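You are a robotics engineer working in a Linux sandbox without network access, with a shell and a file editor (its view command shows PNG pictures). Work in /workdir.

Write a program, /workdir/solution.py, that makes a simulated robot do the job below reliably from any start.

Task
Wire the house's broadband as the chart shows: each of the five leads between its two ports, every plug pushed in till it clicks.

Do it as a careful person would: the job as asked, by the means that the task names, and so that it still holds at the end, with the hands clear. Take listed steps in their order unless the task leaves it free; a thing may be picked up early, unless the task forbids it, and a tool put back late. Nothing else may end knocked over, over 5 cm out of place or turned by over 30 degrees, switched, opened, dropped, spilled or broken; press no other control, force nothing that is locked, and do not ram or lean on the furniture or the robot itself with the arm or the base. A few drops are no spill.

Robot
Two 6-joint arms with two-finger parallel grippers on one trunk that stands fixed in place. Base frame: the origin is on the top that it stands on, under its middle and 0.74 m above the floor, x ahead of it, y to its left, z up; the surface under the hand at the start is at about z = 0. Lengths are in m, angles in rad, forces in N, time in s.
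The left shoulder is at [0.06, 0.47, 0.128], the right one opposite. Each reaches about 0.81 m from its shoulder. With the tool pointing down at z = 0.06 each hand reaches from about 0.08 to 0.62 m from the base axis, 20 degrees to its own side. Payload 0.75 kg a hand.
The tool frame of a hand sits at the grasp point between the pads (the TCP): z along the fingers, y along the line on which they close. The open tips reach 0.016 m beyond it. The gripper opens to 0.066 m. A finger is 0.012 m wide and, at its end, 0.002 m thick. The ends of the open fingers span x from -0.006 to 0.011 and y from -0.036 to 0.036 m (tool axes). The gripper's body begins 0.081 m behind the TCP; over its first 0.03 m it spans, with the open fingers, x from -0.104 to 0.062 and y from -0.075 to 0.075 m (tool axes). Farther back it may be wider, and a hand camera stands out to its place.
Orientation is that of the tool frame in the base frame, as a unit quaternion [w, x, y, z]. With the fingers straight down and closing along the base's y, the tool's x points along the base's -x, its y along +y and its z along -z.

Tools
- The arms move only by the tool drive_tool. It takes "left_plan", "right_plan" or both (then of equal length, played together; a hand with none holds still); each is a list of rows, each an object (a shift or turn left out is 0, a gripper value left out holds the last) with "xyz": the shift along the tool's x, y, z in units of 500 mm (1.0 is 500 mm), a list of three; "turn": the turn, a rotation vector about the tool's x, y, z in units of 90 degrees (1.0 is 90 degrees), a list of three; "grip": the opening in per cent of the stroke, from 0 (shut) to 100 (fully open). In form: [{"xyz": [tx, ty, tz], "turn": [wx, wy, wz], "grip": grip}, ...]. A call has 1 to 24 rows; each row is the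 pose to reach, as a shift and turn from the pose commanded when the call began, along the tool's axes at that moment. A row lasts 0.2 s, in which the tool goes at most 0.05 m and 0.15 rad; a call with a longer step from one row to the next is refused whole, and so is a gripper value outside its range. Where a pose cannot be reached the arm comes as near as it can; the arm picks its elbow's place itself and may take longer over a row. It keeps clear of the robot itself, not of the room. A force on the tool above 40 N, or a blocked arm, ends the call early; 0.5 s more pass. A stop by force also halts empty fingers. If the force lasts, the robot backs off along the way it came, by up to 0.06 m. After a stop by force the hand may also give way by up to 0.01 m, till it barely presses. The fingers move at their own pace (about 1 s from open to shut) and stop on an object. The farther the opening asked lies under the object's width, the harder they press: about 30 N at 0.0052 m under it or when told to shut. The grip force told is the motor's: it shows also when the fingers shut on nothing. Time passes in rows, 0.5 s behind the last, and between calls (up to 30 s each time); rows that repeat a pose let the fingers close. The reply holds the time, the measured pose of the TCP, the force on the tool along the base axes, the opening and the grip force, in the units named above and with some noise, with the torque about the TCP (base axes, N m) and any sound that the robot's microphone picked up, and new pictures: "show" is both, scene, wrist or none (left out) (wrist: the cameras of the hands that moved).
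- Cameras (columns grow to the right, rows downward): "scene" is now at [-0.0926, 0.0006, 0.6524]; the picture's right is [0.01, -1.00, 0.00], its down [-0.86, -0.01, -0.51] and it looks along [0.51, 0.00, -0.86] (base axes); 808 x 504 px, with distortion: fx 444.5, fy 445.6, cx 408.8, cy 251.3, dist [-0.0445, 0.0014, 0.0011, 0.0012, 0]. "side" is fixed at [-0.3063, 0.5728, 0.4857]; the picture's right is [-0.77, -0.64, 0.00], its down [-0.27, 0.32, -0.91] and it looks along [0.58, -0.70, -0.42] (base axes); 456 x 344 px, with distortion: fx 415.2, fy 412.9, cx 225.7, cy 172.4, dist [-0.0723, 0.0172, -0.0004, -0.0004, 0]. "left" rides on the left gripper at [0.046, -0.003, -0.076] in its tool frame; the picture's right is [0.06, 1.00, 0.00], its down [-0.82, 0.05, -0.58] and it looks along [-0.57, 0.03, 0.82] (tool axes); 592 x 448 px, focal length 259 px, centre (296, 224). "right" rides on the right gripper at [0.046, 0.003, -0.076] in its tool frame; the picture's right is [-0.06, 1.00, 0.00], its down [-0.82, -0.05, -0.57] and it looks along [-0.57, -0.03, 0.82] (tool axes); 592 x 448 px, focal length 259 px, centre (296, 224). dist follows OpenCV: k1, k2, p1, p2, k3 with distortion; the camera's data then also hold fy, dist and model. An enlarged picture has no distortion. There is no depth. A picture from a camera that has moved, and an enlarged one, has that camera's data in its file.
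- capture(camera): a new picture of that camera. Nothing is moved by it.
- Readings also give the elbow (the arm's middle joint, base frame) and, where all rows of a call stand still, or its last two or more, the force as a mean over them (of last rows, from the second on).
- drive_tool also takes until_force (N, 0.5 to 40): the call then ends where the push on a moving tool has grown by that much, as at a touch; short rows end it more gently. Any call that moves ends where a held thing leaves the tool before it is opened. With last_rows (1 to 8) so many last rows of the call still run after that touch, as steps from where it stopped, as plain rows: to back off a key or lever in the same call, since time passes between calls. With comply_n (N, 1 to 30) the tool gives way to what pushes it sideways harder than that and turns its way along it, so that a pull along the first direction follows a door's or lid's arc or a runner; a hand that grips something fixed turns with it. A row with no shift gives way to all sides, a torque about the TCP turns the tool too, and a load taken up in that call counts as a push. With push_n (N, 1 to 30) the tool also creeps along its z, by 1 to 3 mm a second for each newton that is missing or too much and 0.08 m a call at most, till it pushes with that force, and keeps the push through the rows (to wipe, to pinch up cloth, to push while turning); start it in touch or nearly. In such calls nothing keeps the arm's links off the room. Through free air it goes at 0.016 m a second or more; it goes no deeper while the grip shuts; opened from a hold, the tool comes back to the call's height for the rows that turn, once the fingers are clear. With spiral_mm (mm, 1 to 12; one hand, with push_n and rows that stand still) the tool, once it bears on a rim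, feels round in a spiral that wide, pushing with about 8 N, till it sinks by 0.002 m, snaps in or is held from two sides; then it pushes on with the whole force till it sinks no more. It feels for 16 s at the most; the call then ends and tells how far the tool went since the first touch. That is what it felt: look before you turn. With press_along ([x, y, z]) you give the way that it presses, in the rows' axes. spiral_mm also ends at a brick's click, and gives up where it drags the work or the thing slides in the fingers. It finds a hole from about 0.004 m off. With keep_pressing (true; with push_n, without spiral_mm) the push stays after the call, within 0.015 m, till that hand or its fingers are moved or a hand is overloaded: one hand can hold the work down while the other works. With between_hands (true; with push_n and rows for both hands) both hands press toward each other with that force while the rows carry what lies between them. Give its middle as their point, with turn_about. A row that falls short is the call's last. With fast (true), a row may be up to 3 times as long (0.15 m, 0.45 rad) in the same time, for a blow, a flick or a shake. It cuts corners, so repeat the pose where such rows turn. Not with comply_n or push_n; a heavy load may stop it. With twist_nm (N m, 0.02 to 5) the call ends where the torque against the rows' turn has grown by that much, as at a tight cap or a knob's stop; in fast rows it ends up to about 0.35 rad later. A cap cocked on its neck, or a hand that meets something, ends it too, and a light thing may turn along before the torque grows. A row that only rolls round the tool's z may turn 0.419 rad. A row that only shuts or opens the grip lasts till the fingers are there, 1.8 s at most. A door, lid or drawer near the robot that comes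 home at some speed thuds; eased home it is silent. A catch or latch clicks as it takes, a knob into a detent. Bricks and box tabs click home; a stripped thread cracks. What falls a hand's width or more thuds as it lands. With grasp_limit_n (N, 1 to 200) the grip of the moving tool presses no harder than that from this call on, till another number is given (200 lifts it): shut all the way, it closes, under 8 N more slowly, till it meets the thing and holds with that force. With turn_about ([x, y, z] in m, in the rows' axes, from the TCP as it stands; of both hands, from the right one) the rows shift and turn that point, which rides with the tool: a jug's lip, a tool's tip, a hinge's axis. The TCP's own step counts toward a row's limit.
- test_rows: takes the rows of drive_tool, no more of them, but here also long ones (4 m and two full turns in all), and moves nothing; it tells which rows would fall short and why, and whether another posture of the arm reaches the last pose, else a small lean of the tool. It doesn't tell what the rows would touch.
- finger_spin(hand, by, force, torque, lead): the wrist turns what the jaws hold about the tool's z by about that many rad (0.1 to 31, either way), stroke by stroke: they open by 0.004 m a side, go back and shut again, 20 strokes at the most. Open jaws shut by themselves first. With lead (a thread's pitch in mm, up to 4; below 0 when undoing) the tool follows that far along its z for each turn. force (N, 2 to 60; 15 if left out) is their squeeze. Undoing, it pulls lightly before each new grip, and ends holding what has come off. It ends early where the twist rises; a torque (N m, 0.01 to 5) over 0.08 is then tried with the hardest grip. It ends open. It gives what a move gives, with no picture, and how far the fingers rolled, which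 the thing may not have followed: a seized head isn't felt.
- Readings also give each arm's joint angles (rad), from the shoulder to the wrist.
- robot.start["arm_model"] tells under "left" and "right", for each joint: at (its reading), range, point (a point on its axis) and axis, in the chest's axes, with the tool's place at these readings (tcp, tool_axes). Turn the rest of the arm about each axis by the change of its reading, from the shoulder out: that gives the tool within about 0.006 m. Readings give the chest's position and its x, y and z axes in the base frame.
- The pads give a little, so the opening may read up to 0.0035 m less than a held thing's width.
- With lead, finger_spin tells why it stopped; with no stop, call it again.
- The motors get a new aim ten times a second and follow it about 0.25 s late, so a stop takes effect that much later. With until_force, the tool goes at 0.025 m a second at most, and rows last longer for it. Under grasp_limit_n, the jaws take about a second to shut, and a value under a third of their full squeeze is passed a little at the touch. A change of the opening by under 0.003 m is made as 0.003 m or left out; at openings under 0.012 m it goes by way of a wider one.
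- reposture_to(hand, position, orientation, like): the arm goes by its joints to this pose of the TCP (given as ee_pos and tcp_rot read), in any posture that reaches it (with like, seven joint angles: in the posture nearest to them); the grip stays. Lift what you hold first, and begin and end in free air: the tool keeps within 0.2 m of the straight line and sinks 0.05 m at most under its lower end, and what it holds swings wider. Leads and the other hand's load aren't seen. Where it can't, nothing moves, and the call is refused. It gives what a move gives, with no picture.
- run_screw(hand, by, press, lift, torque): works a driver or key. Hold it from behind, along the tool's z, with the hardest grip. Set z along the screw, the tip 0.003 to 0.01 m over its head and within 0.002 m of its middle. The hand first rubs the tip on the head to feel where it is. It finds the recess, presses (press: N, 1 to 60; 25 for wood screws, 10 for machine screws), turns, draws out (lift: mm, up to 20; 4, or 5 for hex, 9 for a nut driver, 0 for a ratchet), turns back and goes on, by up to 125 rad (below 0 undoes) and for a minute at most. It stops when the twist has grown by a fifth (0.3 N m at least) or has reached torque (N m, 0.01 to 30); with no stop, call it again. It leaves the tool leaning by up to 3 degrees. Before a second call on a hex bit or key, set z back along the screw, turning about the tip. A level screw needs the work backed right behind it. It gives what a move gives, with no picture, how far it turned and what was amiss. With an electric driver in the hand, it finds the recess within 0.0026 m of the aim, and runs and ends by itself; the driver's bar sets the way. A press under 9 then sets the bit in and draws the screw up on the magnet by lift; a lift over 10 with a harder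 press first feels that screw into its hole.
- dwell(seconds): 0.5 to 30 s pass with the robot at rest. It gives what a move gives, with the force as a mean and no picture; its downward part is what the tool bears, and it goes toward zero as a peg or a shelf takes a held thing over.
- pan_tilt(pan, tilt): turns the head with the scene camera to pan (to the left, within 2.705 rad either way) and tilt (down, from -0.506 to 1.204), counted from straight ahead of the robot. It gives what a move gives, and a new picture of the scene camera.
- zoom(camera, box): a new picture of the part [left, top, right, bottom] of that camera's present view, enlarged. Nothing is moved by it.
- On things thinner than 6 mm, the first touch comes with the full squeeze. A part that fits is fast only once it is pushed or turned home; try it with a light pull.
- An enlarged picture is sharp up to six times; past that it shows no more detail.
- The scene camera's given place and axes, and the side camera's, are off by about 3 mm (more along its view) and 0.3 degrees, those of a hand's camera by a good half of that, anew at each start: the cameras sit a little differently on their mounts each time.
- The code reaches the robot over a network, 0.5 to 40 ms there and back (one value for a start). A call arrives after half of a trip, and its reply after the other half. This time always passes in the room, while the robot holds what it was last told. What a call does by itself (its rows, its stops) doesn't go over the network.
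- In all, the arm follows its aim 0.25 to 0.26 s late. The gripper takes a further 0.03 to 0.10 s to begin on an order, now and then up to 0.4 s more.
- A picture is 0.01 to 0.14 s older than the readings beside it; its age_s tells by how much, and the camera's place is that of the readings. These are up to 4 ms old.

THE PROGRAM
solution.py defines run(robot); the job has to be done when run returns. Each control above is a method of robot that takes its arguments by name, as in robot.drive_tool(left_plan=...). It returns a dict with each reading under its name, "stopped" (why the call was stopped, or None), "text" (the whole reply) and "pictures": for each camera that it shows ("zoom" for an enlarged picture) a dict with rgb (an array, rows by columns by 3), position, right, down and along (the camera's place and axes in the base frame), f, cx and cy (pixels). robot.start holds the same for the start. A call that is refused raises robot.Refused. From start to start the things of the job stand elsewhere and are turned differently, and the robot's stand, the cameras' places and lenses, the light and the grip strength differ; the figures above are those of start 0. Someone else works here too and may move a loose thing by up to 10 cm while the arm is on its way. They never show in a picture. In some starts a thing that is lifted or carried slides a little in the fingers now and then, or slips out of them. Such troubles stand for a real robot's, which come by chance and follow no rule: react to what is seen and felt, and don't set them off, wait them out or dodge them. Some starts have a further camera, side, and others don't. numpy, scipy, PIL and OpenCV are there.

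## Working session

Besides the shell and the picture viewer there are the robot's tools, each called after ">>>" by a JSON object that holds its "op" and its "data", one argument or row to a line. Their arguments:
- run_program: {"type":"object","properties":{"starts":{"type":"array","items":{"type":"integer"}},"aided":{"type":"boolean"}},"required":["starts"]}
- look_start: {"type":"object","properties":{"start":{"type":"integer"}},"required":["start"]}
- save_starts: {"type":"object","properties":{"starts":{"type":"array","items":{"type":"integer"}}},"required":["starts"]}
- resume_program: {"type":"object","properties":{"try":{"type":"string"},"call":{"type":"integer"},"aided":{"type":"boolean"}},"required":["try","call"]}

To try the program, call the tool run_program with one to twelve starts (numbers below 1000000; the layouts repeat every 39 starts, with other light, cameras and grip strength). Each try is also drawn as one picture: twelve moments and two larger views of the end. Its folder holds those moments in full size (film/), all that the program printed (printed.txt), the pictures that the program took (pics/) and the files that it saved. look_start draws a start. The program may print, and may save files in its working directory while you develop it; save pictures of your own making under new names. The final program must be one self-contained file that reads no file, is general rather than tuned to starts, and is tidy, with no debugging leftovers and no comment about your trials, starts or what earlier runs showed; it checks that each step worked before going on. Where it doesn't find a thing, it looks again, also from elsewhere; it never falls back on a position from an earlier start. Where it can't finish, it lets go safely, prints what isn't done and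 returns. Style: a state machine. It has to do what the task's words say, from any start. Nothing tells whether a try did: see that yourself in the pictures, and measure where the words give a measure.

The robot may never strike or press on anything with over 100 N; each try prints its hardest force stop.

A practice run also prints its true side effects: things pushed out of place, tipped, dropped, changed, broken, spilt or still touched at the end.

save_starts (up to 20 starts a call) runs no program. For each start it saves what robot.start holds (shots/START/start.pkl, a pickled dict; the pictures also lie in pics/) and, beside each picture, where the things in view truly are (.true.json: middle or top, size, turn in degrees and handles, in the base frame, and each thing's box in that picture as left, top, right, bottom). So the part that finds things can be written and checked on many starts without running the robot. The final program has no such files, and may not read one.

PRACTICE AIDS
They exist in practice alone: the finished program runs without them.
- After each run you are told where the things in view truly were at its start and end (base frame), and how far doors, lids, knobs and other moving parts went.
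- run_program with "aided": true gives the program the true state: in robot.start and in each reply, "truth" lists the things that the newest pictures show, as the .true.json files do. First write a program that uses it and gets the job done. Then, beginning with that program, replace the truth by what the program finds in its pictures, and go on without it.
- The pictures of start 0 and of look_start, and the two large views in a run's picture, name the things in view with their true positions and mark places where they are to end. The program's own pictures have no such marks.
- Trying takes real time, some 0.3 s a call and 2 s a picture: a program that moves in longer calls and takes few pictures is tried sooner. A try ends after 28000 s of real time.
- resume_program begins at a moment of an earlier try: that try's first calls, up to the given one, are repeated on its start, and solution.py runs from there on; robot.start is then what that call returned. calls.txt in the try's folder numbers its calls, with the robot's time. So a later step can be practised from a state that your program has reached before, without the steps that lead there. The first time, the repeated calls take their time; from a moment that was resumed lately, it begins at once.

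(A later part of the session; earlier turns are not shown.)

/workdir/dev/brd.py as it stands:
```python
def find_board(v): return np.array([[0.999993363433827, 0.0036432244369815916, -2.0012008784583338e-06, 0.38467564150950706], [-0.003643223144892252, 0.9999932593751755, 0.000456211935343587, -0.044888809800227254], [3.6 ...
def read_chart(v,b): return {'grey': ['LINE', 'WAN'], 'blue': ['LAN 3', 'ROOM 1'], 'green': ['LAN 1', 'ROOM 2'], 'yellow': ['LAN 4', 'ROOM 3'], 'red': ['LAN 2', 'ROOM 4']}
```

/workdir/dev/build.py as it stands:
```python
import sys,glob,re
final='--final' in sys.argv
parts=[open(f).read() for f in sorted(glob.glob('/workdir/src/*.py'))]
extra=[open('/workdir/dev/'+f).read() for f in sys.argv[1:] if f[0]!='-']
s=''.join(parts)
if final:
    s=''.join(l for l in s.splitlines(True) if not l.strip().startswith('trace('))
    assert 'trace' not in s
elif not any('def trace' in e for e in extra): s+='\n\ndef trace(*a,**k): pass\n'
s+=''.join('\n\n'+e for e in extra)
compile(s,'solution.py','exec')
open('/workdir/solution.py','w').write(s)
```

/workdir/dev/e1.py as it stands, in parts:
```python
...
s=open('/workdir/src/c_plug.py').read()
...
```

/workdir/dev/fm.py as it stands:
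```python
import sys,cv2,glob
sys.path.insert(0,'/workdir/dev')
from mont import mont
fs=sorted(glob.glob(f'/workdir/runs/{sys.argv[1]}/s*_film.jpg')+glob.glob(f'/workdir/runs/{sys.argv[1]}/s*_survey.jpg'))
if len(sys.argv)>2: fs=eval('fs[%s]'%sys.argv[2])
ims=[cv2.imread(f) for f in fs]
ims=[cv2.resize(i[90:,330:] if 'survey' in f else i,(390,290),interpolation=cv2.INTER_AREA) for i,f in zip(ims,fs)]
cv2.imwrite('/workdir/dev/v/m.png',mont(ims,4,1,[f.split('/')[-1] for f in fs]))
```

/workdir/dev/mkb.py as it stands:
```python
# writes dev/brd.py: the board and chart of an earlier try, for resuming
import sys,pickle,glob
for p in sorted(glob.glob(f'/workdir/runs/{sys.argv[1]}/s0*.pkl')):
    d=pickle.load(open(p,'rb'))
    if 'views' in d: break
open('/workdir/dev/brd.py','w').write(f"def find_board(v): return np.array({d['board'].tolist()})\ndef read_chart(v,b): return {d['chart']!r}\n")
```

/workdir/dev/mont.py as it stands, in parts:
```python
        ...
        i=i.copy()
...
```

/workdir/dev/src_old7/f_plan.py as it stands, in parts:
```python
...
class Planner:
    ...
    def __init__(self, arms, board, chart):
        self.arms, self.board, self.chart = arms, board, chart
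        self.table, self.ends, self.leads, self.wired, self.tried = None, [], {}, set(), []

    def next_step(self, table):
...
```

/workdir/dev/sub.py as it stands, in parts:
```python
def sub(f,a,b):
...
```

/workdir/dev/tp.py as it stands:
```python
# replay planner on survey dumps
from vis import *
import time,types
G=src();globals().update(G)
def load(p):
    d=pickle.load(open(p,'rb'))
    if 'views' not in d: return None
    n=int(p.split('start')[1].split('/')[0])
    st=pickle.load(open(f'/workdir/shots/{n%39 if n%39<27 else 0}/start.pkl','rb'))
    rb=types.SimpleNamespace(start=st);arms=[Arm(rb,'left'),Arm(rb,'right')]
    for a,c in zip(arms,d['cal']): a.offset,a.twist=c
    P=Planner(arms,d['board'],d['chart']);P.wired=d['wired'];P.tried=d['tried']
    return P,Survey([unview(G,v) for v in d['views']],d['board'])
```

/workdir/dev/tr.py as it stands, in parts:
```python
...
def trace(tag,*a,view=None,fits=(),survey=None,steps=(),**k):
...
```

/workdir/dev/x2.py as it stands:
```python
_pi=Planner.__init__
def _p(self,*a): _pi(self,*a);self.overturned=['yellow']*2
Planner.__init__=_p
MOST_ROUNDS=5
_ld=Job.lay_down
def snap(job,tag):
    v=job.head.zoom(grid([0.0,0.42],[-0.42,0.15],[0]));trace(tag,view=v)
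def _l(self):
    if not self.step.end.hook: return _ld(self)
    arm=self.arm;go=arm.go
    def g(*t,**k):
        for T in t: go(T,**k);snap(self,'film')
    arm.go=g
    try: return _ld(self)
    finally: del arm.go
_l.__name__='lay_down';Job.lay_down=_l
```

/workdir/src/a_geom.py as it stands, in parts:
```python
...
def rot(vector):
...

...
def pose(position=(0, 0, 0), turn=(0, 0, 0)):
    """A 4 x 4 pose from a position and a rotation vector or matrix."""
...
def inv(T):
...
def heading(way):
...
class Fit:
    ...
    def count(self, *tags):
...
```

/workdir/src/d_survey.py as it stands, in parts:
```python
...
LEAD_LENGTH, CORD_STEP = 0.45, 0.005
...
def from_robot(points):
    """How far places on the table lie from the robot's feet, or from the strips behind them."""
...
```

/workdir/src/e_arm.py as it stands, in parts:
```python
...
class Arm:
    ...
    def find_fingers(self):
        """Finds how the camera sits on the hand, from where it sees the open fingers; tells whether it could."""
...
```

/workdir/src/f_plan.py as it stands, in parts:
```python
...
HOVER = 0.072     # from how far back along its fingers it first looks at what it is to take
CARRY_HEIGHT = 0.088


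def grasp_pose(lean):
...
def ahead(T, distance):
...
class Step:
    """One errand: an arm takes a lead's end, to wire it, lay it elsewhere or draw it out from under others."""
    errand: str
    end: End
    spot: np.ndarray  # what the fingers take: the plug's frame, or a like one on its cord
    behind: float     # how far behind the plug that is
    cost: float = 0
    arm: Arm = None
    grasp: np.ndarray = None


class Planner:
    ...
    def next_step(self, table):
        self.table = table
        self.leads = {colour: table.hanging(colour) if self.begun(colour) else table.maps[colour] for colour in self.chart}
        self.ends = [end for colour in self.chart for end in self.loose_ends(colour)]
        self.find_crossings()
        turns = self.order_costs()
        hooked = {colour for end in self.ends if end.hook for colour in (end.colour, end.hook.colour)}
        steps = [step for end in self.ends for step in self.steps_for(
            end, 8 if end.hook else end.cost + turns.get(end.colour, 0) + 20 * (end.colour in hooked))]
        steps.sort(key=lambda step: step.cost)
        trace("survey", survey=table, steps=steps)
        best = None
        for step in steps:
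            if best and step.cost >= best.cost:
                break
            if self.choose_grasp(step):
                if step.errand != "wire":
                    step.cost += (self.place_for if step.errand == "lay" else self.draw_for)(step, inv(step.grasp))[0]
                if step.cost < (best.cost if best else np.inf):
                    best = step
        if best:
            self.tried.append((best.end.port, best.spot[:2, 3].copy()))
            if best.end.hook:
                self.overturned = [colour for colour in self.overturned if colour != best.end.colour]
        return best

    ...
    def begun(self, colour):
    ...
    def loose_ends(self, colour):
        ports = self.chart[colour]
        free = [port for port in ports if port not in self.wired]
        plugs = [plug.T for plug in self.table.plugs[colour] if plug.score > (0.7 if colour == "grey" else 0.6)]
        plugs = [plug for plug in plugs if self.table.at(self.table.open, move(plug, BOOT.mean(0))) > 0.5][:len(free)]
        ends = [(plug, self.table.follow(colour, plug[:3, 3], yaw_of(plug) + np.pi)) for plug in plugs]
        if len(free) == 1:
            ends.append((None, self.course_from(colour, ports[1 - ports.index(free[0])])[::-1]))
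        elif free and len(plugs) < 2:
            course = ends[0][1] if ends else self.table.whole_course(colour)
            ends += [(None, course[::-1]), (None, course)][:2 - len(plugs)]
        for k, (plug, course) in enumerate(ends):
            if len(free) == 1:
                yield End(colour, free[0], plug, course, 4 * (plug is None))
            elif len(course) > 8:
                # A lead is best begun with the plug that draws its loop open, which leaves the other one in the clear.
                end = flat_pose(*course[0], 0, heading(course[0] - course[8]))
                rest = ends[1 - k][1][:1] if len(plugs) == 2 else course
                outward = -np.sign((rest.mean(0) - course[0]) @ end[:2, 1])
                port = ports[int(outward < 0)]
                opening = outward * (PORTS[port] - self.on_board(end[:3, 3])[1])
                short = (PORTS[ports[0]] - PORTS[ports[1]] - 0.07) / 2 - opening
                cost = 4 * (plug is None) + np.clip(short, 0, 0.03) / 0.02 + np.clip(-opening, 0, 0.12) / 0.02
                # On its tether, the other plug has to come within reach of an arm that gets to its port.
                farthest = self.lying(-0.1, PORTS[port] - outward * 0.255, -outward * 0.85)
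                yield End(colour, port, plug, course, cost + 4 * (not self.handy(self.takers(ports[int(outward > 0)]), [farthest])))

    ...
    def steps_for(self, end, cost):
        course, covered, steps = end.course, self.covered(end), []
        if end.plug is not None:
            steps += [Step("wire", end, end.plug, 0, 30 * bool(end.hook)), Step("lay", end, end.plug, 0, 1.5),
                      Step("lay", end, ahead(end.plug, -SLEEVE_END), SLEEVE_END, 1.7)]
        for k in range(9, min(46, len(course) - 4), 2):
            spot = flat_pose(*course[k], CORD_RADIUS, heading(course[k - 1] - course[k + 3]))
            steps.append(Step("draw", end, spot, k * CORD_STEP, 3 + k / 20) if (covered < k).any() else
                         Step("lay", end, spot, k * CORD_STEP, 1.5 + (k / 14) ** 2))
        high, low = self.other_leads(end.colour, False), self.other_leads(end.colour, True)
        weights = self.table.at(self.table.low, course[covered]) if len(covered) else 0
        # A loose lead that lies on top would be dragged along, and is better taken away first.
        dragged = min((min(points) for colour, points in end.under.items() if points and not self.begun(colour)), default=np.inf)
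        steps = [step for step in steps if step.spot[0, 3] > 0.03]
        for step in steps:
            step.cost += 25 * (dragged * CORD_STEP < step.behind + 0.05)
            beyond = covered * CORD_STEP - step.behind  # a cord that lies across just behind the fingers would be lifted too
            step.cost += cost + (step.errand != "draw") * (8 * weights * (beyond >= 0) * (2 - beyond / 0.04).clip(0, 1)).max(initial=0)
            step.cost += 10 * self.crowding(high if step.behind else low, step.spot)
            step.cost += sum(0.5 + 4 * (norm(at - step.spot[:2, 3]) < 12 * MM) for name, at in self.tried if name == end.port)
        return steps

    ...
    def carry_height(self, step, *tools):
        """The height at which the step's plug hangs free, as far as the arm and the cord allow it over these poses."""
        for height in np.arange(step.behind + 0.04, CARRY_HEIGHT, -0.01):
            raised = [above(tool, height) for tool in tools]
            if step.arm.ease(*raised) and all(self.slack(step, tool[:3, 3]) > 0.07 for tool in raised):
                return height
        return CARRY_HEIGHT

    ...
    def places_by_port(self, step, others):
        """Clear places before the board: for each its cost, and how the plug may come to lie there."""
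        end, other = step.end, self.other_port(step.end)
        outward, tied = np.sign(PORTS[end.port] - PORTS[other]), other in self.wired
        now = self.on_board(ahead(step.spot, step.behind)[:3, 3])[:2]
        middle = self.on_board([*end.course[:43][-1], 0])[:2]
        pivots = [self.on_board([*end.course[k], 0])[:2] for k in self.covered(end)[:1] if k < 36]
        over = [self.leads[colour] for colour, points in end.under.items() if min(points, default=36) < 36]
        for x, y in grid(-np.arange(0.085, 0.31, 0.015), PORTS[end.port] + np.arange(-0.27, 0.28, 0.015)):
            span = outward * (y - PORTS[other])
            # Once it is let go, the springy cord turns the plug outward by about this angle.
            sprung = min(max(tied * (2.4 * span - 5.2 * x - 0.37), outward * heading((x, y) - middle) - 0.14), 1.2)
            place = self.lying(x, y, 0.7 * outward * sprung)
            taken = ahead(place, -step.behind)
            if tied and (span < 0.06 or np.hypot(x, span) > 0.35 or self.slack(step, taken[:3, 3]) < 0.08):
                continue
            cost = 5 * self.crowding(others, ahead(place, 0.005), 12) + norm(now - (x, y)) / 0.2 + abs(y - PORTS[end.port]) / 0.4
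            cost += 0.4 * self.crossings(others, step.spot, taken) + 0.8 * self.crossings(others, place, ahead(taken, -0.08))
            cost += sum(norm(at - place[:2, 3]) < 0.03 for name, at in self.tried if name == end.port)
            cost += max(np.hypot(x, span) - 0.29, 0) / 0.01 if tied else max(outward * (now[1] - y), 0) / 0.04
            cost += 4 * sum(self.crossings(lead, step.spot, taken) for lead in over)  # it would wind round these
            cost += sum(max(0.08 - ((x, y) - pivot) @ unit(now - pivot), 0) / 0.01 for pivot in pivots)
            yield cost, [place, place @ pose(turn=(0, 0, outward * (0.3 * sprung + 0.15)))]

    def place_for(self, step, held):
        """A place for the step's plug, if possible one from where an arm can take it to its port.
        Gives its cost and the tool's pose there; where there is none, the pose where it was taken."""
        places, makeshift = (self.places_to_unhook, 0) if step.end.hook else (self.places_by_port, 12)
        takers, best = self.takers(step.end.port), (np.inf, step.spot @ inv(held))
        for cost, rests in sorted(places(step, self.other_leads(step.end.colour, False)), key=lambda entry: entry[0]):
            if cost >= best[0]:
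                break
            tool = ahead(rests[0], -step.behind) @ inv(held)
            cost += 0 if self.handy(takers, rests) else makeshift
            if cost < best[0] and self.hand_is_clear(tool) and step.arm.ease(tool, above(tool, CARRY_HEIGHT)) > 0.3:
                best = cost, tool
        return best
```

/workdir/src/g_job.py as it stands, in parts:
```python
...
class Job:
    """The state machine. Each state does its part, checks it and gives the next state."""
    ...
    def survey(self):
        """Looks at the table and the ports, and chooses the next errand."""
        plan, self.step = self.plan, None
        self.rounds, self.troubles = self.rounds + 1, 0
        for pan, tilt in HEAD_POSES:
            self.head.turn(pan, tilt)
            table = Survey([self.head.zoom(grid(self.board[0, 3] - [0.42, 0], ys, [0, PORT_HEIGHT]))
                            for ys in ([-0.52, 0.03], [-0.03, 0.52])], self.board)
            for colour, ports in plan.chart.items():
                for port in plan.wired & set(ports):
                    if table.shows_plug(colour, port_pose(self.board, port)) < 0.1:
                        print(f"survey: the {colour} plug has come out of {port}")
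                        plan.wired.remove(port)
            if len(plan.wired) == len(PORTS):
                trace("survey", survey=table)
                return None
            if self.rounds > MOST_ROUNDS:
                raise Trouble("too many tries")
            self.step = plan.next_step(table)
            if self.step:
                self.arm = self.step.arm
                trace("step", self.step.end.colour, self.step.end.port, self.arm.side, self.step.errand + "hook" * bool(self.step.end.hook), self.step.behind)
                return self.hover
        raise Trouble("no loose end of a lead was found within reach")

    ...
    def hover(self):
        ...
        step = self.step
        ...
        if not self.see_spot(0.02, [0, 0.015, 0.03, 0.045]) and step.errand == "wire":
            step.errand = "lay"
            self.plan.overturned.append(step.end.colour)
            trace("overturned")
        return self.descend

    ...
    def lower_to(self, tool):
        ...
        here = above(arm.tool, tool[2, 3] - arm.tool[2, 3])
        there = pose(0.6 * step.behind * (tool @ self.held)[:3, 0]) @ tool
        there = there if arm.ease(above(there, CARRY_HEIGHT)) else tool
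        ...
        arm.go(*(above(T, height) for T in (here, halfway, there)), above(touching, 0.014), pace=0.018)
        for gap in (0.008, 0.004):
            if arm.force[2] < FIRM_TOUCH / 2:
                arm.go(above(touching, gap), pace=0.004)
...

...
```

View /workdir/dev/v/m.png

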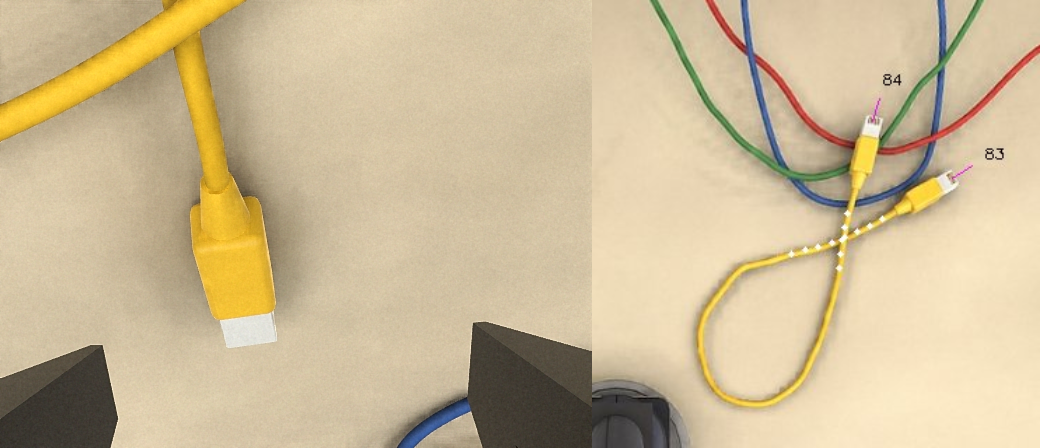

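```bash
cd /workdir && cp dev/src_old7/* src/ && cd dev && python3 - <<'E'
from sub import *
sub('p','''        self.table, self.ends, self.leads, self.wired, self.tried = None, [], {}, set(), []
''','''        self.table, self.ends, self.leads, self.wired = None, [], {}, set()
        self.tried = []       # the port and the spot of each errand so far
        self.overturned = []  # the colour of each plug that was seen upside down
''')
sub('p','''    cost: float = 0
    arm: Arm = None''','''    cost: float = 0
    slant: float = 0  # for turning a lead over: the way in which its legs lie from the spot; they are laid the other way
    arm: Arm = None''')
sub('g','''            step.errand = "lay"
            trace("overturned")''','''            step.errand = "lay"
            self.plan.overturned.append(step.end.colour)
            trace("overturned")''')
sub('p','''            self.tried.append((best.end.port, best.spot[:2, 3].copy()))
''','''            self.tried.append((best.end.port, best.spot[:2, 3].copy()))
            self.overturned = [colour for colour in self.overturned if not (best.slant and colour == best.end.colour)]
''')
sub('p','''                         Step("lay", end, spot, k * CORD_STEP, 1.5 + (k / 14) ** 2))
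''','''                         Step("lay", end, spot, k * CORD_STEP, 1.5 + (k / 14) ** 2))
            if k > 34 and self.overturned.count(end.colour) > 1 and not self.begun(end.colour):
                slant = heading((course.mean(0) - course[k]) @ spot[:2, :2])
                steps.append(Step("lay", end, spot, k * CORD_STEP, 8 - 16 * abs(np.sin(slant)), slant))
''')
sub('p','''            tool = ahead(rests[0], -step.behind) @ inv(held)
''','''            tool = ahead(rests[0], -step.behind) @ pose(turn=(0, 0, step.slant)) @ inv(held)
''')
sub('g','''        there = pose(0.6 * step.behind * (tool @ self.held)[:3, 0]) @ tool''','''        there = pose(0.6 * step.behind * rot((0, 0, -step.slant)) @ (tool @ self.held)[:3, 0]) @ tool''')
sub('g','''"hook" * bool(self.step.end.hook),''','''"hook" * bool(self.step.end.hook) + "flip" * bool(self.step.slant),''')
sub('/workdir/dev/x2.py','self.step.end.hook','self.step.slant')
E
cd .. && python3 dev/build.py tr.py rs2.py brd.py x2.py
```

```text
(no output)
```

>>> {"op": "resume_program", "data": {
  "try": "056_start61",
  "call": 848
}}

```text
start 61: the program ran to its end; ended at 2108 s after 250 calls; force stops 1, the hardest at 57 N; side effects: none; picture: runs/059_start61/film.png
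truly, at the start (base frame, m): grey lead middle [0.19, 0.191, 0.003]; grey plug middle [0.312, 0.233, 0.006], turned -87.0 degrees; grey plug middle [0.315, 0.161, 0.006], turned -87.0 degrees; blue lead middle [0.177, -0.288, 0.006]; blue plug middle [0.289, -0.225, 0.006], turned -82.0 degrees; blue plug middle [0.302, -0.296, 0.006], turned -81.0 degrees; green lead middle [0.188, 0.001, 0.003]; green plug middle [0.306, 0.055, 0.006], turned -82.0 degrees; green plug middle [0.316, -0.017, 0.006], turned -82.0 degrees; yellow lead middle [0.099, -0.222, 0.004]; yellow plug middle [0.225, -0.245, 0.007], turned -118.0 degrees; yellow plug middle [0.195, -0.311, 0.006], turned -117.0 degrees; red lead middle [0.159, -0.157, 0.004]; red plug middle [0.272, -0.094, 0.006], turned -77.0 degrees; red plug middle [0.289, -0.163, 0.006], turned -76.0 degrees; wiring chart middle [0.591, -0.126, 0.173], turned -92.0 degrees
truly, at the end (base frame, m): grey lead middle [0.254, 0.082, 0.028]; grey plug middle [0.374, 0.135, 0.054], turned -90.0 degrees; grey plug middle [0.374, 0.034, 0.054], turned -90.0 degrees; blue lead middle [0.256, -0.152, 0.027]; blue plug middle [0.374, -0.08, 0.054], turned -90.0 degrees; blue plug middle [0.373, -0.212, 0.054], turned -92.0 degrees; green lead middle [0.265, -0.132, 0.032]; green plug middle [0.374, -0.012, 0.054], turned -89.0 degrees; green plug middle [0.374, -0.254, 0.054], turned -92.0 degrees; yellow lead middle [0.23, -0.145, 0.025]; yellow plug middle [0.2, -0.25, 0.009], turned 162.0 degrees; yellow plug middle [0.374, -0.114, 0.054], turned -89.0 degrees; red lead middle [0.274, -0.189, 0.031]; red plug middle [0.374, -0.046, 0.054], turned -89.0 degrees; red plug middle [0.373, -0.337, 0.054], turned -92.0 degrees
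let_go: the right arm stopped in row 1 (right hand): the force on the tool passed its limit at 57 N (the readings are from after the stop); the commanded pose is now the measured one
back_off: the plug has slid too far in the fingers
survey: too many tries
Not done: the yellow lead is not in ROOM 3.
```

```bash
cd /workdir && python3 dev/fm.py 059_start61; grep -E "step|trouble|overturned| lay " runs/059_start61/log.txt | cut -c1-200
```

```text
1633.0 step yellow ROOM 3 right layflip 0.175 
   1655.6 lay [-0.02 -0.28  0.02] 0.209 
1671.8 trouble let_go the right arm stopped in row 1 (right hand): the force on the tool passed its limit at 57 N (the readings are from after the stop) 
1680.2 step yellow LAN 4 right wire 0 
1834.3 trouble back_off the plug has slid too far in the fingers 
   1836.7 lay [ 0.11 -0.16  0.02] 0.082 
1852.5 step yellow LAN 4 right wire 0 
2031.7 step yellow ROOM 3 right lay 0.105 
   2052.7 lay [ 0.17 -0.25  0.01] 0.139 
2070.5 step yellow ROOM 3 right lay 0.075 
   2092.4 lay [ 0.12 -0.23  0.01] 0.109 
2108.1 trouble survey too many tries 
```

View /workdir/dev/v/m.png

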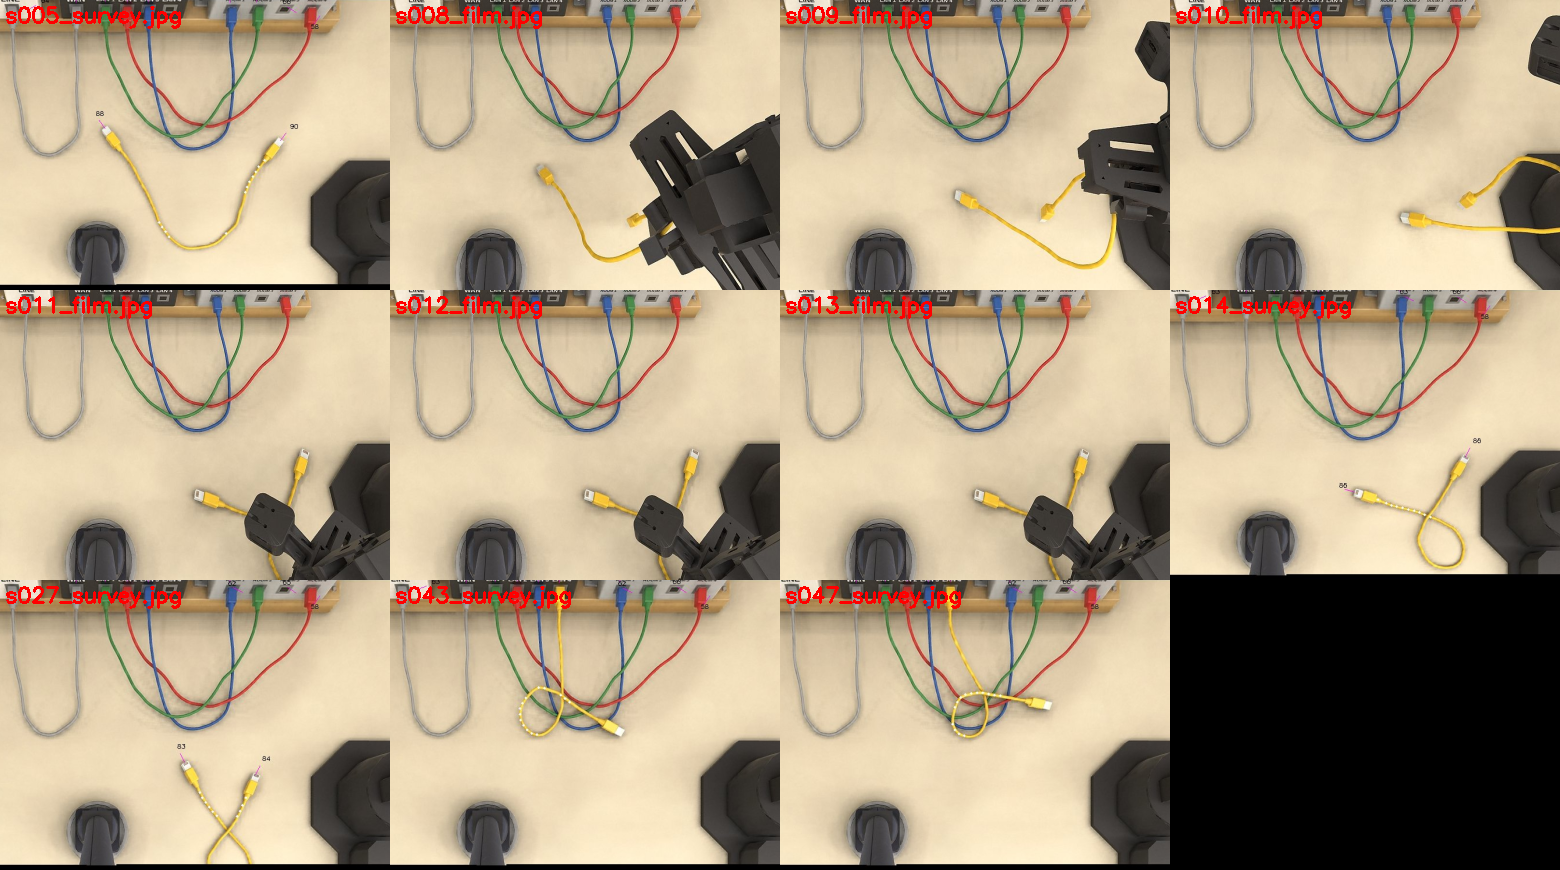

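```bash
cd /workdir && awk '$1>=1655 && $1<=1680' runs/059_start61/log.txt | cut -c1-220; echo ....; awk '$1>=1690 && $1<=2031' runs/059_start61/log.txt | grep -v " go " | cut -c1-150 | head -120
```

```text
      1655.6 go r moved [42 -82 -217 5 297 35] err [0 -2 -2 0 1 0] lead [-0 -18 -13 1 3 -3] tcp [-0 1 1] q [ 1.79 -0.12  2.17 -0.02  1.09  2.84]
1655.6 state lay_down 
   1655.6 lay [-0.02 -0.28  0.02] 0.209 
      1658.2 go r moved [-2 -112 -328 3 440 -11] err [-2 -0 -3 1 2 -5] lead [2 -18 -13 -1 1 2] tcp [0 0 1] q [ 1.78 -0.23  1.84 -0.01  1.53  2.82]
   1658.2 film s008
      1661.6 go r moved [-53 -269 229 5 35 -1004] err [3 4 -2 -0 2 8] lead [-6 -17 2 3 1 -11] tcp [-1 0 -0] q [ 1.73 -0.5   2.07 -0.01  1.56  1.82]
   1661.6 film s009
      1664.9 go r moved [-140 -281 159 12 122 -1103] err [5 -0 1 -3 3 4] lead [-7 -6 -1 6 -0 -7] tcp [0 -1 -0] q [ 1.59 -0.78  2.23  0.    1.68  0.72]
   1664.9 film s010
      1668.5 go r moved [417 564 328 -5 -898 416] err [-3 6 -1 -2 -4 -2] lead [5 -6 3 -1 0 4] tcp [1 1 -1] q [ 2.01 -0.21  2.56 -0.    0.78  1.14]
   1668.5 film s011
      1669.8 go r moved [4 19 9 0 -24 6] err [3 5 -1 -2 0 4] lead [-0 -6 3 5 -4 -1] tcp [-0 -0 -1] q [ 2.02 -0.19  2.57 -0.    0.76  1.14]
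   1669.8 film s012
      1671.0 go r moved [1 1 2 0 -6 -1] err [2 -7 -4 -2 15 3] lead [-5 7 7 5 -18 -6] tcp [-0 -0 2] q [ 2.01 -0.19  2.57 -0.    0.76  1.14]
   1671.0 film s013
1671.0 state let_go 
   1671.8 stopped stopped in row 1 (right hand): the force on the tool passed its limit at 57 N (the readings are from after the stop); the commanded pose is now the measured one 
1671.8 trouble let_go the right arm stopped in row 1 (right hand): the force on the tool passed its limit at 57 N (the readings are from after the stop) 
1671.8 state withdraw 
      1677.6 go r moved [-989 -259 -417 -2 673 -984] err [-8 -6 4 -0 -2 -5] lead [5 6 -20 -1 5 3] tcp [1 -2 0] q [ 1.01 -0.46  2.16 -0.    1.44  0.13]
....
   1692.0 plug 0.964 True 0.93 [1.2 -2.2 2.8 0.8 -1.3 -0.4] s016
   1693.4 down [0.1 0.2 -0.1 0.0 0.0 0.0] [-0.2 -3.5  1. ] 
   1695.1 down [-1.0 -0.4 -1.0 0.0 0.0 0.0] [-1.   0.1  2.2] 
1695.1 state grasp 
   1696.0 width 0.0128 
1696.0 state lift 
   1698.8 held True 0.857 [1.8 -0.0 1.5 -0.0 -1.7 0.2] s017
1698.8 state carry 
   1703.7 held True 0.983 [2.4 -0.0 1.0 -0.1 -2.1 0.7] s018
   1703.7 sight 61 0.953 [5.4 1.3 1.2 -0.2 0.4 0.1] [-30.1 0.6 -5.0 0.2 -0.0 0.7] s019
1703.7 state line_up 
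   1705.9 at [-8.9 -0.2 -0.4 -0.0 0.1 -0.0] 
   1705.9 held True 0.974 [2.4 -0.0 1.0 -0.1 -2.4 0.7] s020
   1705.9 sight 41 0.932 [1.4 0.4 1.1 -0.0 0.1 0.0] [-9.9 0.3 -1.9 -0.0 -0.1 -0.1] s021
   1707.7 try [-3.4 -0.2 -0.3 -0.0 -0.1 -0.1] 
1707.7 state enter 
   1709.1 in 0 [2.0 -0.2 0.1 -0.0 -0.1 -0.1] [-2.1 -3.4 -0.7] 
   1710.2 in 2 [7.7 -3.4 0.5 0.0 0.0 -0.4] [-2.9 -3.3 -0.6] 
1710.2 state push_home 
   1716.0 push 12 [8.0 -0.8 -1.5 -0.0 0.5 0.1] [-17.2  -5.9   0.7] False False 
   1720.6 push 15 [8.1 -0.5 -1.8 -0.2 0.4 0.4] [-21.8  -5.6  -1.1] False False 
   1725.1 push 18 [8.2 -0.7 -1.2 -0.2 0.3 0.5] [-25.   -6.1   0.4] False False 
   1729.6 push 21 [8.4 -0.6 -1.3 0.1 0.4 0.4] [-26.6  -2.1  -1. ] False False 
   1732.1 stopped stopped in row 10 (right hand): the arm was blocked; the commanded pose is now the measured one 
   1732.1 push 24 [7.8 -0.8 -1.1 -0.3 0.8 0.3] [-1.2 -2.2 -0.4] True False 
   1736.7 stopped stopped in row 17 (right hand): the arm was blocked; the commanded pose is now the measured one 
   1736.7 push 27 [8.2 -2.2 -2.5 0.2 0.4 0.6] [-1.1 -1.2 -0.8] True False 
   1742.0 push 12 [8.5 -1.6 -2.8 -0.4 0.6 0.0] [-20.3  -6.9  -0.8] False False 
   1746.5 push 15 [8.7 -1.4 -2.9 -0.1 0.6 -0.1] [-22.5  -3.8  -0.5] False False 
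   1751.0 push 18 [8.8 -1.5 -2.9 -0.3 0.6 0.5] [-25.3  -4.3  -2.1] False False 
   1755.6 push 21 [9.0 -1.5 -2.8 -0.3 0.6 0.5] [-30.7  -5.5  -0.7] False False 
   1756.8 stopped stopped in row 4 (right hand): the arm was blocked; the commanded pose is now the measured one 
   1756.8 push 24 [8.3 -1.8 -2.6 -0.5 0.7 0.8] [-1.1 -1.7  0.1] True False 
   1760.3 stopped stopped in row 12 (right hand): the arm was blocked; the commanded pose is now the measured one 
   1760.3 push 27 [8.5 -1.8 -2.7 -0.4 1.1 -0.3] [-1.3 -2.7 -0.7] True False 
   1761.0 relaxed [7.7 -2.6 -3.0 -0.5 1.1 -0.2] [-1.7 -2.1 -1.4] False 
1761.0 state back_off 
   1765.5 pull 1 [3.7 2.9 0.5 0.3 -0.0 0.3] [-2.1 -3.3  0.5] 
   1767.8 back [-21.4 2.8 0.5 0.1 0.1 0.2] 
   1767.8 held True 1 [1.3 -0.1 2.1 -0.1 -6.3 0.3] s022
   1767.8 sight 52 0.945 [-0.4 -0.5 -0.6 -0.0 -0.0 0.1] [-22.3 2.0 3.3 0.1 -3.8 -0.3] s023
1767.8 state line_up 
   1769.7 at [-8.5 -0.4 0.3 0.0 0.0 -0.3] 
   1769.7 held True 0.964 [1.3 -0.1 2.1 -0.0 -6.4 0.3] s024
   1769.7 sight 43 0.977 [1.3 -0.5 1.3 -0.0 0.1 0.0] [-9.5 -0.9 -1.3 0.1 -0.1 -0.3] s025
   1771.5 try [-3.2 1.3 -0.1 -0.2 0.1 -0.1] 
1771.5 state enter 
   1772.8 in 0 [1.5 -0.0 0.3 0.3 -0.1 -0.0] [-0.6 -1.7  0.7] 
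   1773.9 in 2 [6.8 -3.5 0.2 0.1 -0.2 -0.2] [-4.7 -3.8  0.2] 
1773.9 state push_home 
   1779.6 push 12 [7.2 -1.0 -1.7 -0.1 0.3 0.7] [-17.   -3.3  -1.7] False False 
   1783.9 push 15 [7.3 -1.0 -1.5 0.1 0.3 0.5] [-21.   -3.   -0.3] False False 
   1788.2 push 18 [7.4 -1.1 -1.2 0.0 0.3 0.2] [-25.3  -5.8   0.9] False False 
   1792.5 push 21 [7.6 -1.1 -1.3 0.1 0.3 0.4] [-26.5  -3.   -1.2] False False 
   1795.1 stopped stopped in row 11 (right hand): the arm was blocked; the commanded pose is now the measured one 
   1795.1 push 24 [7.1 -2.7 -2.0 -0.3 0.9 0.0] [-2.  -2.3 -0.4] True False 
   1800.6 push 27 [7.9 -3.4 -2.8 -0.1 0.8 0.0] [-31.8  -5.7   0.6] False False 
   1805.1 push 12 [7.7 -3.4 -2.8 -0.3 0.8 -0.2] [-20.5  -9.1  -0.5] False False 
   1809.6 push 15 [8.1 -2.7 -3.4 -0.4 0.6 0.5] [-21.9  -6.8  -0.8] False False 
   1814.2 push 18 [8.4 -2.5 -3.2 -0.1 0.5 0.5] [-25.7  -5.3  -1. ] False False 
   1818.7 push 21 [8.6 -2.5 -3.8 -0.3 0.8 0.4] [-29.8  -6.5  -0.7] False False 
   1822.0 stopped stopped in row 14 (right hand): the arm was blocked; the commanded pose is now the measured one 
   1822.0 push 24 [8.1 -3.1 -4.2 0.1 0.7 0.1] [-2.4 -2.9 -0.7] True False 
   1826.7 stopped stopped in row 18 (right hand): the arm was blocked; the commanded pose is now the measured one 
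   1826.7 push 27 [9.2 -3.3 -3.7 0.4 0.4 -0.7] [0.1 0.7 1. ] True False 
   1827.5 relaxed [9.0 -3.7 -3.7 0.3 0.5 -0.7] [-1.2 -1.9 -0.4] False 
1827.5 state back_off 
   1832.0 pull 1 [3.8 0.6 -0.4 0.2 0.0 0.2] [-3.2 -4.1  0.2] 
   1834.3 back [-22.2 -0.2 -0.4 -0.1 0.2 0.1] 
   1834.3 held True 0.991 [-0.8 -0.3 3.4 0.1 -12.7 -0.2] s026
1834.3 trouble back_off the plug has slid too far in the fingers 
1834.3 state recover 
1836.7 state lay_down 
   1836.7 lay [ 0.11 -0.16  0.02] 0.082 
1844.4 state let_go 
1845.3 state withdraw 
1852.5 state survey 
   1852.5 survey yell>LAN 4 wire0 23.2 | yell>ROOM 3 wire0 23.9 | yell>LAN 4 lay0 24.7 | yell>LAN 4 lay45 25.1 | yell>LAN 4 lay55 25.3 | yell>ROOM 3 l
1852.5 step yellow LAN 4 right wire 0 
1852.5 state hover 
   1860.1 plug 0.945 True 0.958 [0.6 -14.1 -5.8 -2.5 1.7 4.0] s028
1860.1 state descend 
   1864.5 plug 0.919 True 0.979 [3.1 1.0 2.5 -2.3 1.2 -0.3] s029
   1865.9 down [-0.2 0.8 0.4 0.0 0.0 0.0] [ 0.5 -2.4  0.5] 
   1867.7 down [-0.9 -0.4 -0.0 0.0 0.0 0.0] [-2.6 -0.5  8.6] 
1867.7 state grasp 
   1868.6 width 0.0128 
1868.6 state lift 
   1871.5 held True 0.956 [3.7 -0.1 0.5 -0.2 1.3 -0.0] s030
1871.5 state carry 
   1875.7 held True 0.953 [3.6 -0.0 0.6 -0.4 1.4 0.1] s031
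   1875.7 sight 28 0.718 [-3.2 4.9 -3.9 -0.4 -0.3 0.0] [-25.5 4.8 4.7 0.1 0.1 0.2] s032
1875.7 state line_up 
   1877.7 at [-8.2 1.3 0.0 0.3 0.1 -0.0] 
   1877.7 held True 0.961 [4.0 -0.0 0.5 -0.3 1.4 0.2] s033
   1877.7 sight 28 0.875 [0.7 0.3 0.5 -0.0 0.0 0.0] [-8.1 1.6 -1.0 0.4 0.1 0.1] s034
   1879.3 try [-3.0 -0.5 -0.5 0.0 -0.1 -0.0] 
1879.3 state enter 
   1880.6 in 0 [0.9 -0.4 0.5 0.0 0.0 -0.0] [-1.2 -4.4  0.2] 
   1881.8 in 2 [7.1 -2.7 1.3 0.2 0.0 -0.6] [-3.2 -3.5  0.1] 
1881.8 state push_home 
   1887.4 push 12 [8.5 -1.8 -1.1 -0.2 0.3 -0.1] [-18.7  -6.9   2.1] False False 
   1891.7 push 15 [8.9 -1.8 -1.1 0.1 0.3 -0.1] [-22.3  -6.6   3. ] False False 
   1896.0 push 18 [9.2 -1.7 -2.3 -0.6 0.3 0.9] [-22.   -3.3  -2.8] False False 
   1900.6 push 21 [9.8 -2.0 -3.0 -0.9 0.3 1.1] [-24.5  -2.4  -2.6] False False 
   1901.7 stopped stopped in row 3 (right hand): the arm was blocked; the commanded pose is now the measured one 
   1901.7 push 24 [9.4 -2.2 -2.7 -0.9 0.4 1.1] [-1.3 -1.4 -0.2] True False 
   1904.0 stopped stopped in row 6 (right hand): the arm was blocked; the commanded pose is now the measured one 
   1904.0 push 27 [9.2 -2.4 -2.6 -0.9 0.5 1.1] [-0.9 -0.9 -1.2] True False 
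   1909.5 push 12 [9.6 -2.2 -3.0 -0.3 0.5 -0.1] [-18.   -5.7  -0.8] False False 
   1914.0 push 15 [9.9 -2.0 -3.3 -0.6 0.4 0.5] [-20.8  -4.4  -1.6] False False 
   1918.6 push 18 [10.1 -1.6 -3.8 -0.8 0.5 0.7] [-23.2  -1.7  -4.3] False False 
   1923.1 push 21 [10.6 -1.6 -4.5 -0.8 0.5 0.9] [-26.6  -4.   -2.1] False False 
   1924.2 stopped stopped in row 3 (right hand): the arm was blocked; the commanded pose is now the measured one 
   1924.2 push 24 [9.9 -1.9 -4.2 -1.0 0.5 1.0] [-1.8 -1.4  0.8] True False 
   1926.4 stopped stopped in row 5 (right hand): the arm was blocked; the commanded pose is now the measured one 
   1926.4 push 27 [10.1 -1.8 -3.9 -1.0 0.5 1.1] [-1.5 -0.7 -0.8] True False 
   1927.1 relaxed [9.6 -2.1 -4.3 -1.1 0.7 1.0] [-0.1 -0.4 -1. ] False 
1927.1 state back_off 
   1931.7 pull 1 [4.7 0.2 -1.3 -0.2 0.3 0.3] [-1.6 -3.6 -0.6] 
```

```bash
cd /workdir && grep -E "calibrated|calshare" runs/056_start61/log.txt runs/059_start61/log.txt | cut -c1-200; cat > dev/ps.py <<'E'
import sys,glob,re,collections
C=collections.defaultdict(list)
for r in sys.argv[1:]:
  for f in sorted(glob.glob(f'/workdir/runs/{r}_start*/log.txt')):
    key=None;n=0
    for l in open(f):
        m=re.match(r'[\d.]+ step (\w+) (.*) (left|right) (\w+)',l)
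        if m: key=m[2]+m[3][0]
        if 'state push_home' in l: n=0
        if re.match(r'\s+[\d.]+ push ',l): n+=1
        if re.match(r'\s+[\d.]+ relaxed',l): C[key].append(n if 'True' in l else 99)
for k in sorted(C): print(k,dict(sorted(collections.Counter(C[k]).items())))
E
python3 dev/ps.py 04[5-9] 05[0-6]
```

```text
runs/056_start61/log.txt:   13.4 calibrated left [-3.7 2.7 -1.2 0.9 1.9 -3.3] s002
runs/056_start61/log.txt:   21.7 calibrated right [4.0 8.3 5.7 0.6 -2.0 -1.5] s004
runs/059_start61/log.txt:   1621.5 calshare 0.401 129 
runs/059_start61/log.txt:   1621.5 calibrated left [-6.6 -1.9 -10.8 -0.7 1.7 -4.7] s002
runs/059_start61/log.txt:   1629.9 calshare 0.462 129 
runs/059_start61/log.txt:   1629.9 calibrated right [15.2 2.7 4.4 0.8 0.4 -4.2] s004
LAN 1l {1: 7, 2: 17, 3: 7, 4: 1}
LAN 1r {1: 2, 2: 1, 3: 1, 4: 2}
LAN 2l {1: 4, 2: 11, 3: 7}
LAN 2r {1: 1, 2: 8, 3: 4, 4: 1, 6: 1, 99: 2}
LAN 3l {1: 4, 2: 7, 3: 2, 6: 1, 99: 1}
LAN 3r {1: 5, 2: 11, 3: 6, 4: 2, 7: 1, 99: 3}
LAN 4l {1: 1}
LAN 4r {1: 13, 2: 17, 3: 3, 5: 1}
LINEl {1: 4, 2: 16, 3: 14, 4: 3}
ROOM 1r {1: 9, 2: 21, 3: 7, 4: 2, 99: 2}
ROOM 2r {1: 10, 2: 15, 3: 10, 4: 3}
ROOM 3r {1: 4, 2: 17, 3: 9, 4: 6}
ROOM 4r {1: 2, 2: 24, 3: 9, 4: 3, 5: 1}
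WANl {1: 5, 2: 22, 3: 9, 4: 2}
```

```bash
cd /workdir/dev && python3 - <<'E'
from sub import *
sub('p','''                outward = -np.sign((rest.mean(0) - course[0]) @ end[:2, 1])
''','''                bend = np.diff(np.unwrap(heading(np.diff(course, axis=0).T))).sum()  # over half a turn where the legs cross
                outward = np.sign(bend if abs(bend) > np.pi else (course[0] - rest.mean(0)) @ end[:2, 1])
''')
sub('g','''        for gap in (0.008, 0.004):
''','''        for gap in (0.01, 0.007) if step.behind else (0.008, 0.004):
''')
sub('p','''            if tied and (span''','''            if taken[0, 3] < NEAREST or tied and (span''')
sub('p','''step.spot[0, 3] > 0.03]''','''step.spot[0, 3] > NEAREST]''')
sub('p','''CARRY_HEIGHT = 0.088
''','''CARRY_HEIGHT = 0.088
NEAREST = 0.03    # how far before the robot's middle a lead has to lie to be taken
''')
E
cat >> mkb.py <<'E'
open('/workdir/dev/brd.py','a').write(f"""CAL={[(o.tolist(),t.tolist()) for o,t in d['cal']]}
def calibrate(self):
    for arm,(o,t) in zip(self.arms,CAL):
        arm.find_fingers();arm.offset,arm.twist=np.array(o),np.array(t)
    return self.survey
Job.calibrate=calibrate
""")
E
cd .. && python3 dev/mkb.py 056_start61 && python3 dev/build.py tr.py rs2.py brd.py x2.py
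```

```text
(no output)
```

>>> {"op": "resume_program", "data": {
  "try": "056_start61",
  "call": 848
}}

```text
start 61: the program ran to its end; ended at 1830 s after 135 calls; force stops 0; side effects: none; picture: runs/060_start61/film.png
truly, at the start (base frame, m): grey lead middle [0.19, 0.191, 0.003]; grey plug middle [0.312, 0.233, 0.006], turned -87.0 degrees; grey plug middle [0.315, 0.161, 0.006], turned -87.0 degrees; blue lead middle [0.177, -0.288, 0.006]; blue plug middle [0.289, -0.225, 0.006], turned -82.0 degrees; blue plug middle [0.302, -0.296, 0.006], turned -81.0 degrees; green lead middle [0.188, 0.001, 0.003]; green plug middle [0.306, 0.055, 0.006], turned -82.0 degrees; green plug middle [0.316, -0.017, 0.006], turned -82.0 degrees; yellow lead middle [0.099, -0.222, 0.004]; yellow plug middle [0.225, -0.245, 0.007], turned -118.0 degrees; yellow plug middle [0.195, -0.311, 0.006], turned -117.0 degrees; red lead middle [0.159, -0.157, 0.004]; red plug middle [0.272, -0.094, 0.006], turned -77.0 degrees; red plug middle [0.289, -0.163, 0.006], turned -76.0 degrees; wiring chart middle [0.591, -0.126, 0.173], turned -92.0 degrees
truly, at the end (base frame, m): grey lead middle [0.254, 0.082, 0.028]; grey plug middle [0.374, 0.135, 0.054], turned -90.0 degrees; grey plug middle [0.374, 0.034, 0.054], turned -90.0 degrees; blue lead middle [0.256, -0.151, 0.027]; blue plug middle [0.374, -0.08, 0.054], turned -90.0 degrees; blue plug middle [0.373, -0.212, 0.054], turned -92.0 degrees; green lead middle [0.265, -0.133, 0.032]; green plug middle [0.374, -0.012, 0.054], turned -89.0 degrees; green plug middle [0.374, -0.254, 0.054], turned -91.0 degrees; yellow lead middle [0.235, -0.175, 0.025]; yellow plug middle [0.229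, -0.296, 0.01], turned 179.0 degrees; yellow plug middle [0.374, -0.114, 0.054], turned -90.0 degrees; red lead middle [0.274, -0.189, 0.03]; red plug middle [0.374, -0.046, 0.054], turned -89.0 degrees; red plug middle [0.373, -0.337, 0.054], turned -92.0 degrees
grasp: the fingers did not close on the lead alone
survey: too many tries
Not done: the yellow lead is not in ROOM 3.
```

```bash
cd /workdir && python3 dev/fm.py 060_start61; grep -E "step|trouble|overturned| lay " runs/060_start61/log.txt | cut -c1-200
```

```text
1614.2 step yellow ROOM 3 right layflip 0.175 
   1638.5 lay [ 0.03 -0.29  0.02] 0.209 
1662.8 step yellow LAN 4 right wire 0 
1716.1 step yellow ROOM 3 right lay 0.085 
   1739.0 lay [ 0.12 -0.16  0.01] 0.119 
1754.4 step yellow ROOM 3 right lay 0.105 
   1777.6 lay [ 0.2  -0.28  0.01] 0.082 
1793.6 step yellow ROOM 3 right wire 0 
   1802.0 overturned 
1818.7 trouble grasp the fingers did not close on the lead alone 
1829.9 trouble survey too many tries 
```

View /workdir/dev/v/m.png

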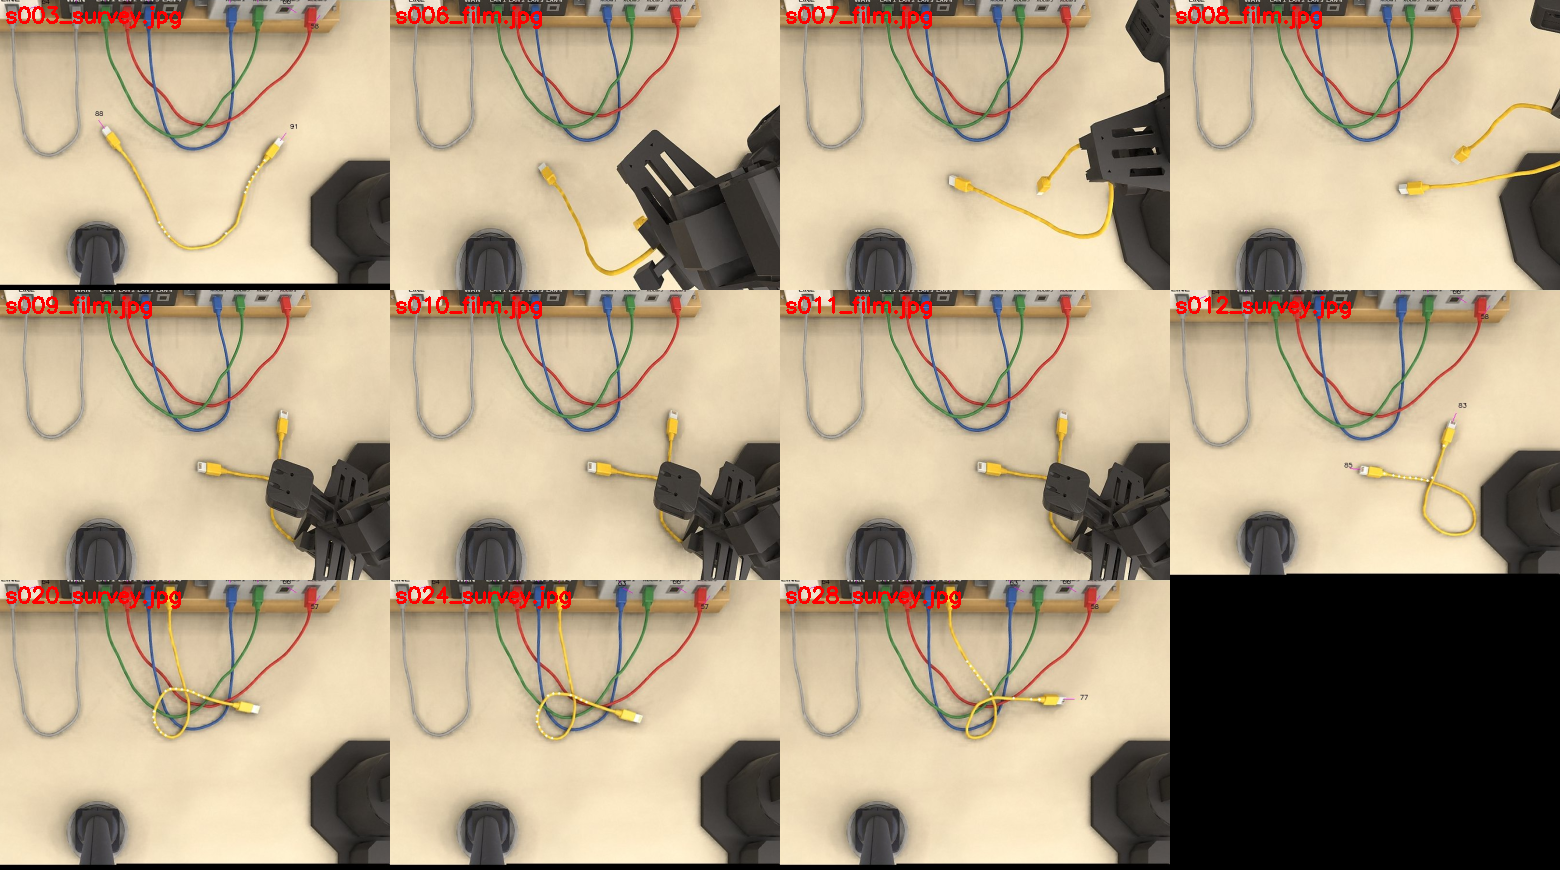

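```bash
cd /workdir/dev && cat > t1.py <<'E'
from tp import *
P,S=load('/workdir/runs/060_start61/s012.pkl');s=P.next_step(S)
for e in P.ends:
    c=e.course;print(e.port,e.plug is not None and e.plug[:2,3],len(c),np.diff(np.unwrap(heading(np.diff(c,axis=0).T))).sum(),c[::8].round(3).tolist())
print(s.end.port,s.spot[:3,3])
E
python3 t1.py
```

```text
LAN 4 [ 0.13 -0.17] 45 0.8399999999999971 [[0.127, -0.17], [0.12, -0.209], [0.115, -0.249], [0.119, -0.285], [0.157, -0.298], [0.195, -0.309]]
ROOM 3 [ 0.2  -0.31] 50 2.4000000000000012 [[0.199, -0.312], [0.161, -0.299], [0.124, -0.286], [0.087, -0.271], [0.048, -0.271], [0.022, -0.3], [0.022, -0.339]]
LAN 4 [ 0.13 -0.17  0.01]
```

```bash
cd /workdir/dev && python3 - <<'E'
from sub import *
sub('p','''            if taken[0, 3] < NEAREST or tied and (span''','''            if taken[0, 3] < NEAREST or from_robot(taken[:3, 3]) < step.behind / 2:
                continue
            if tied and (span''')
sub('p','''        for height in np.arange(step.behind + 0.04, CARRY_HEIGHT, -0.01):''','''        for height in np.arange((LEAD_LENGTH - step.behind if step.slant else step.behind) + 0.04, CARRY_HEIGHT, -0.01):''')
E
cd .. && python3 dev/build.py tr.py rs2.py brd.py x2.py
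```

```text
(no output)
```

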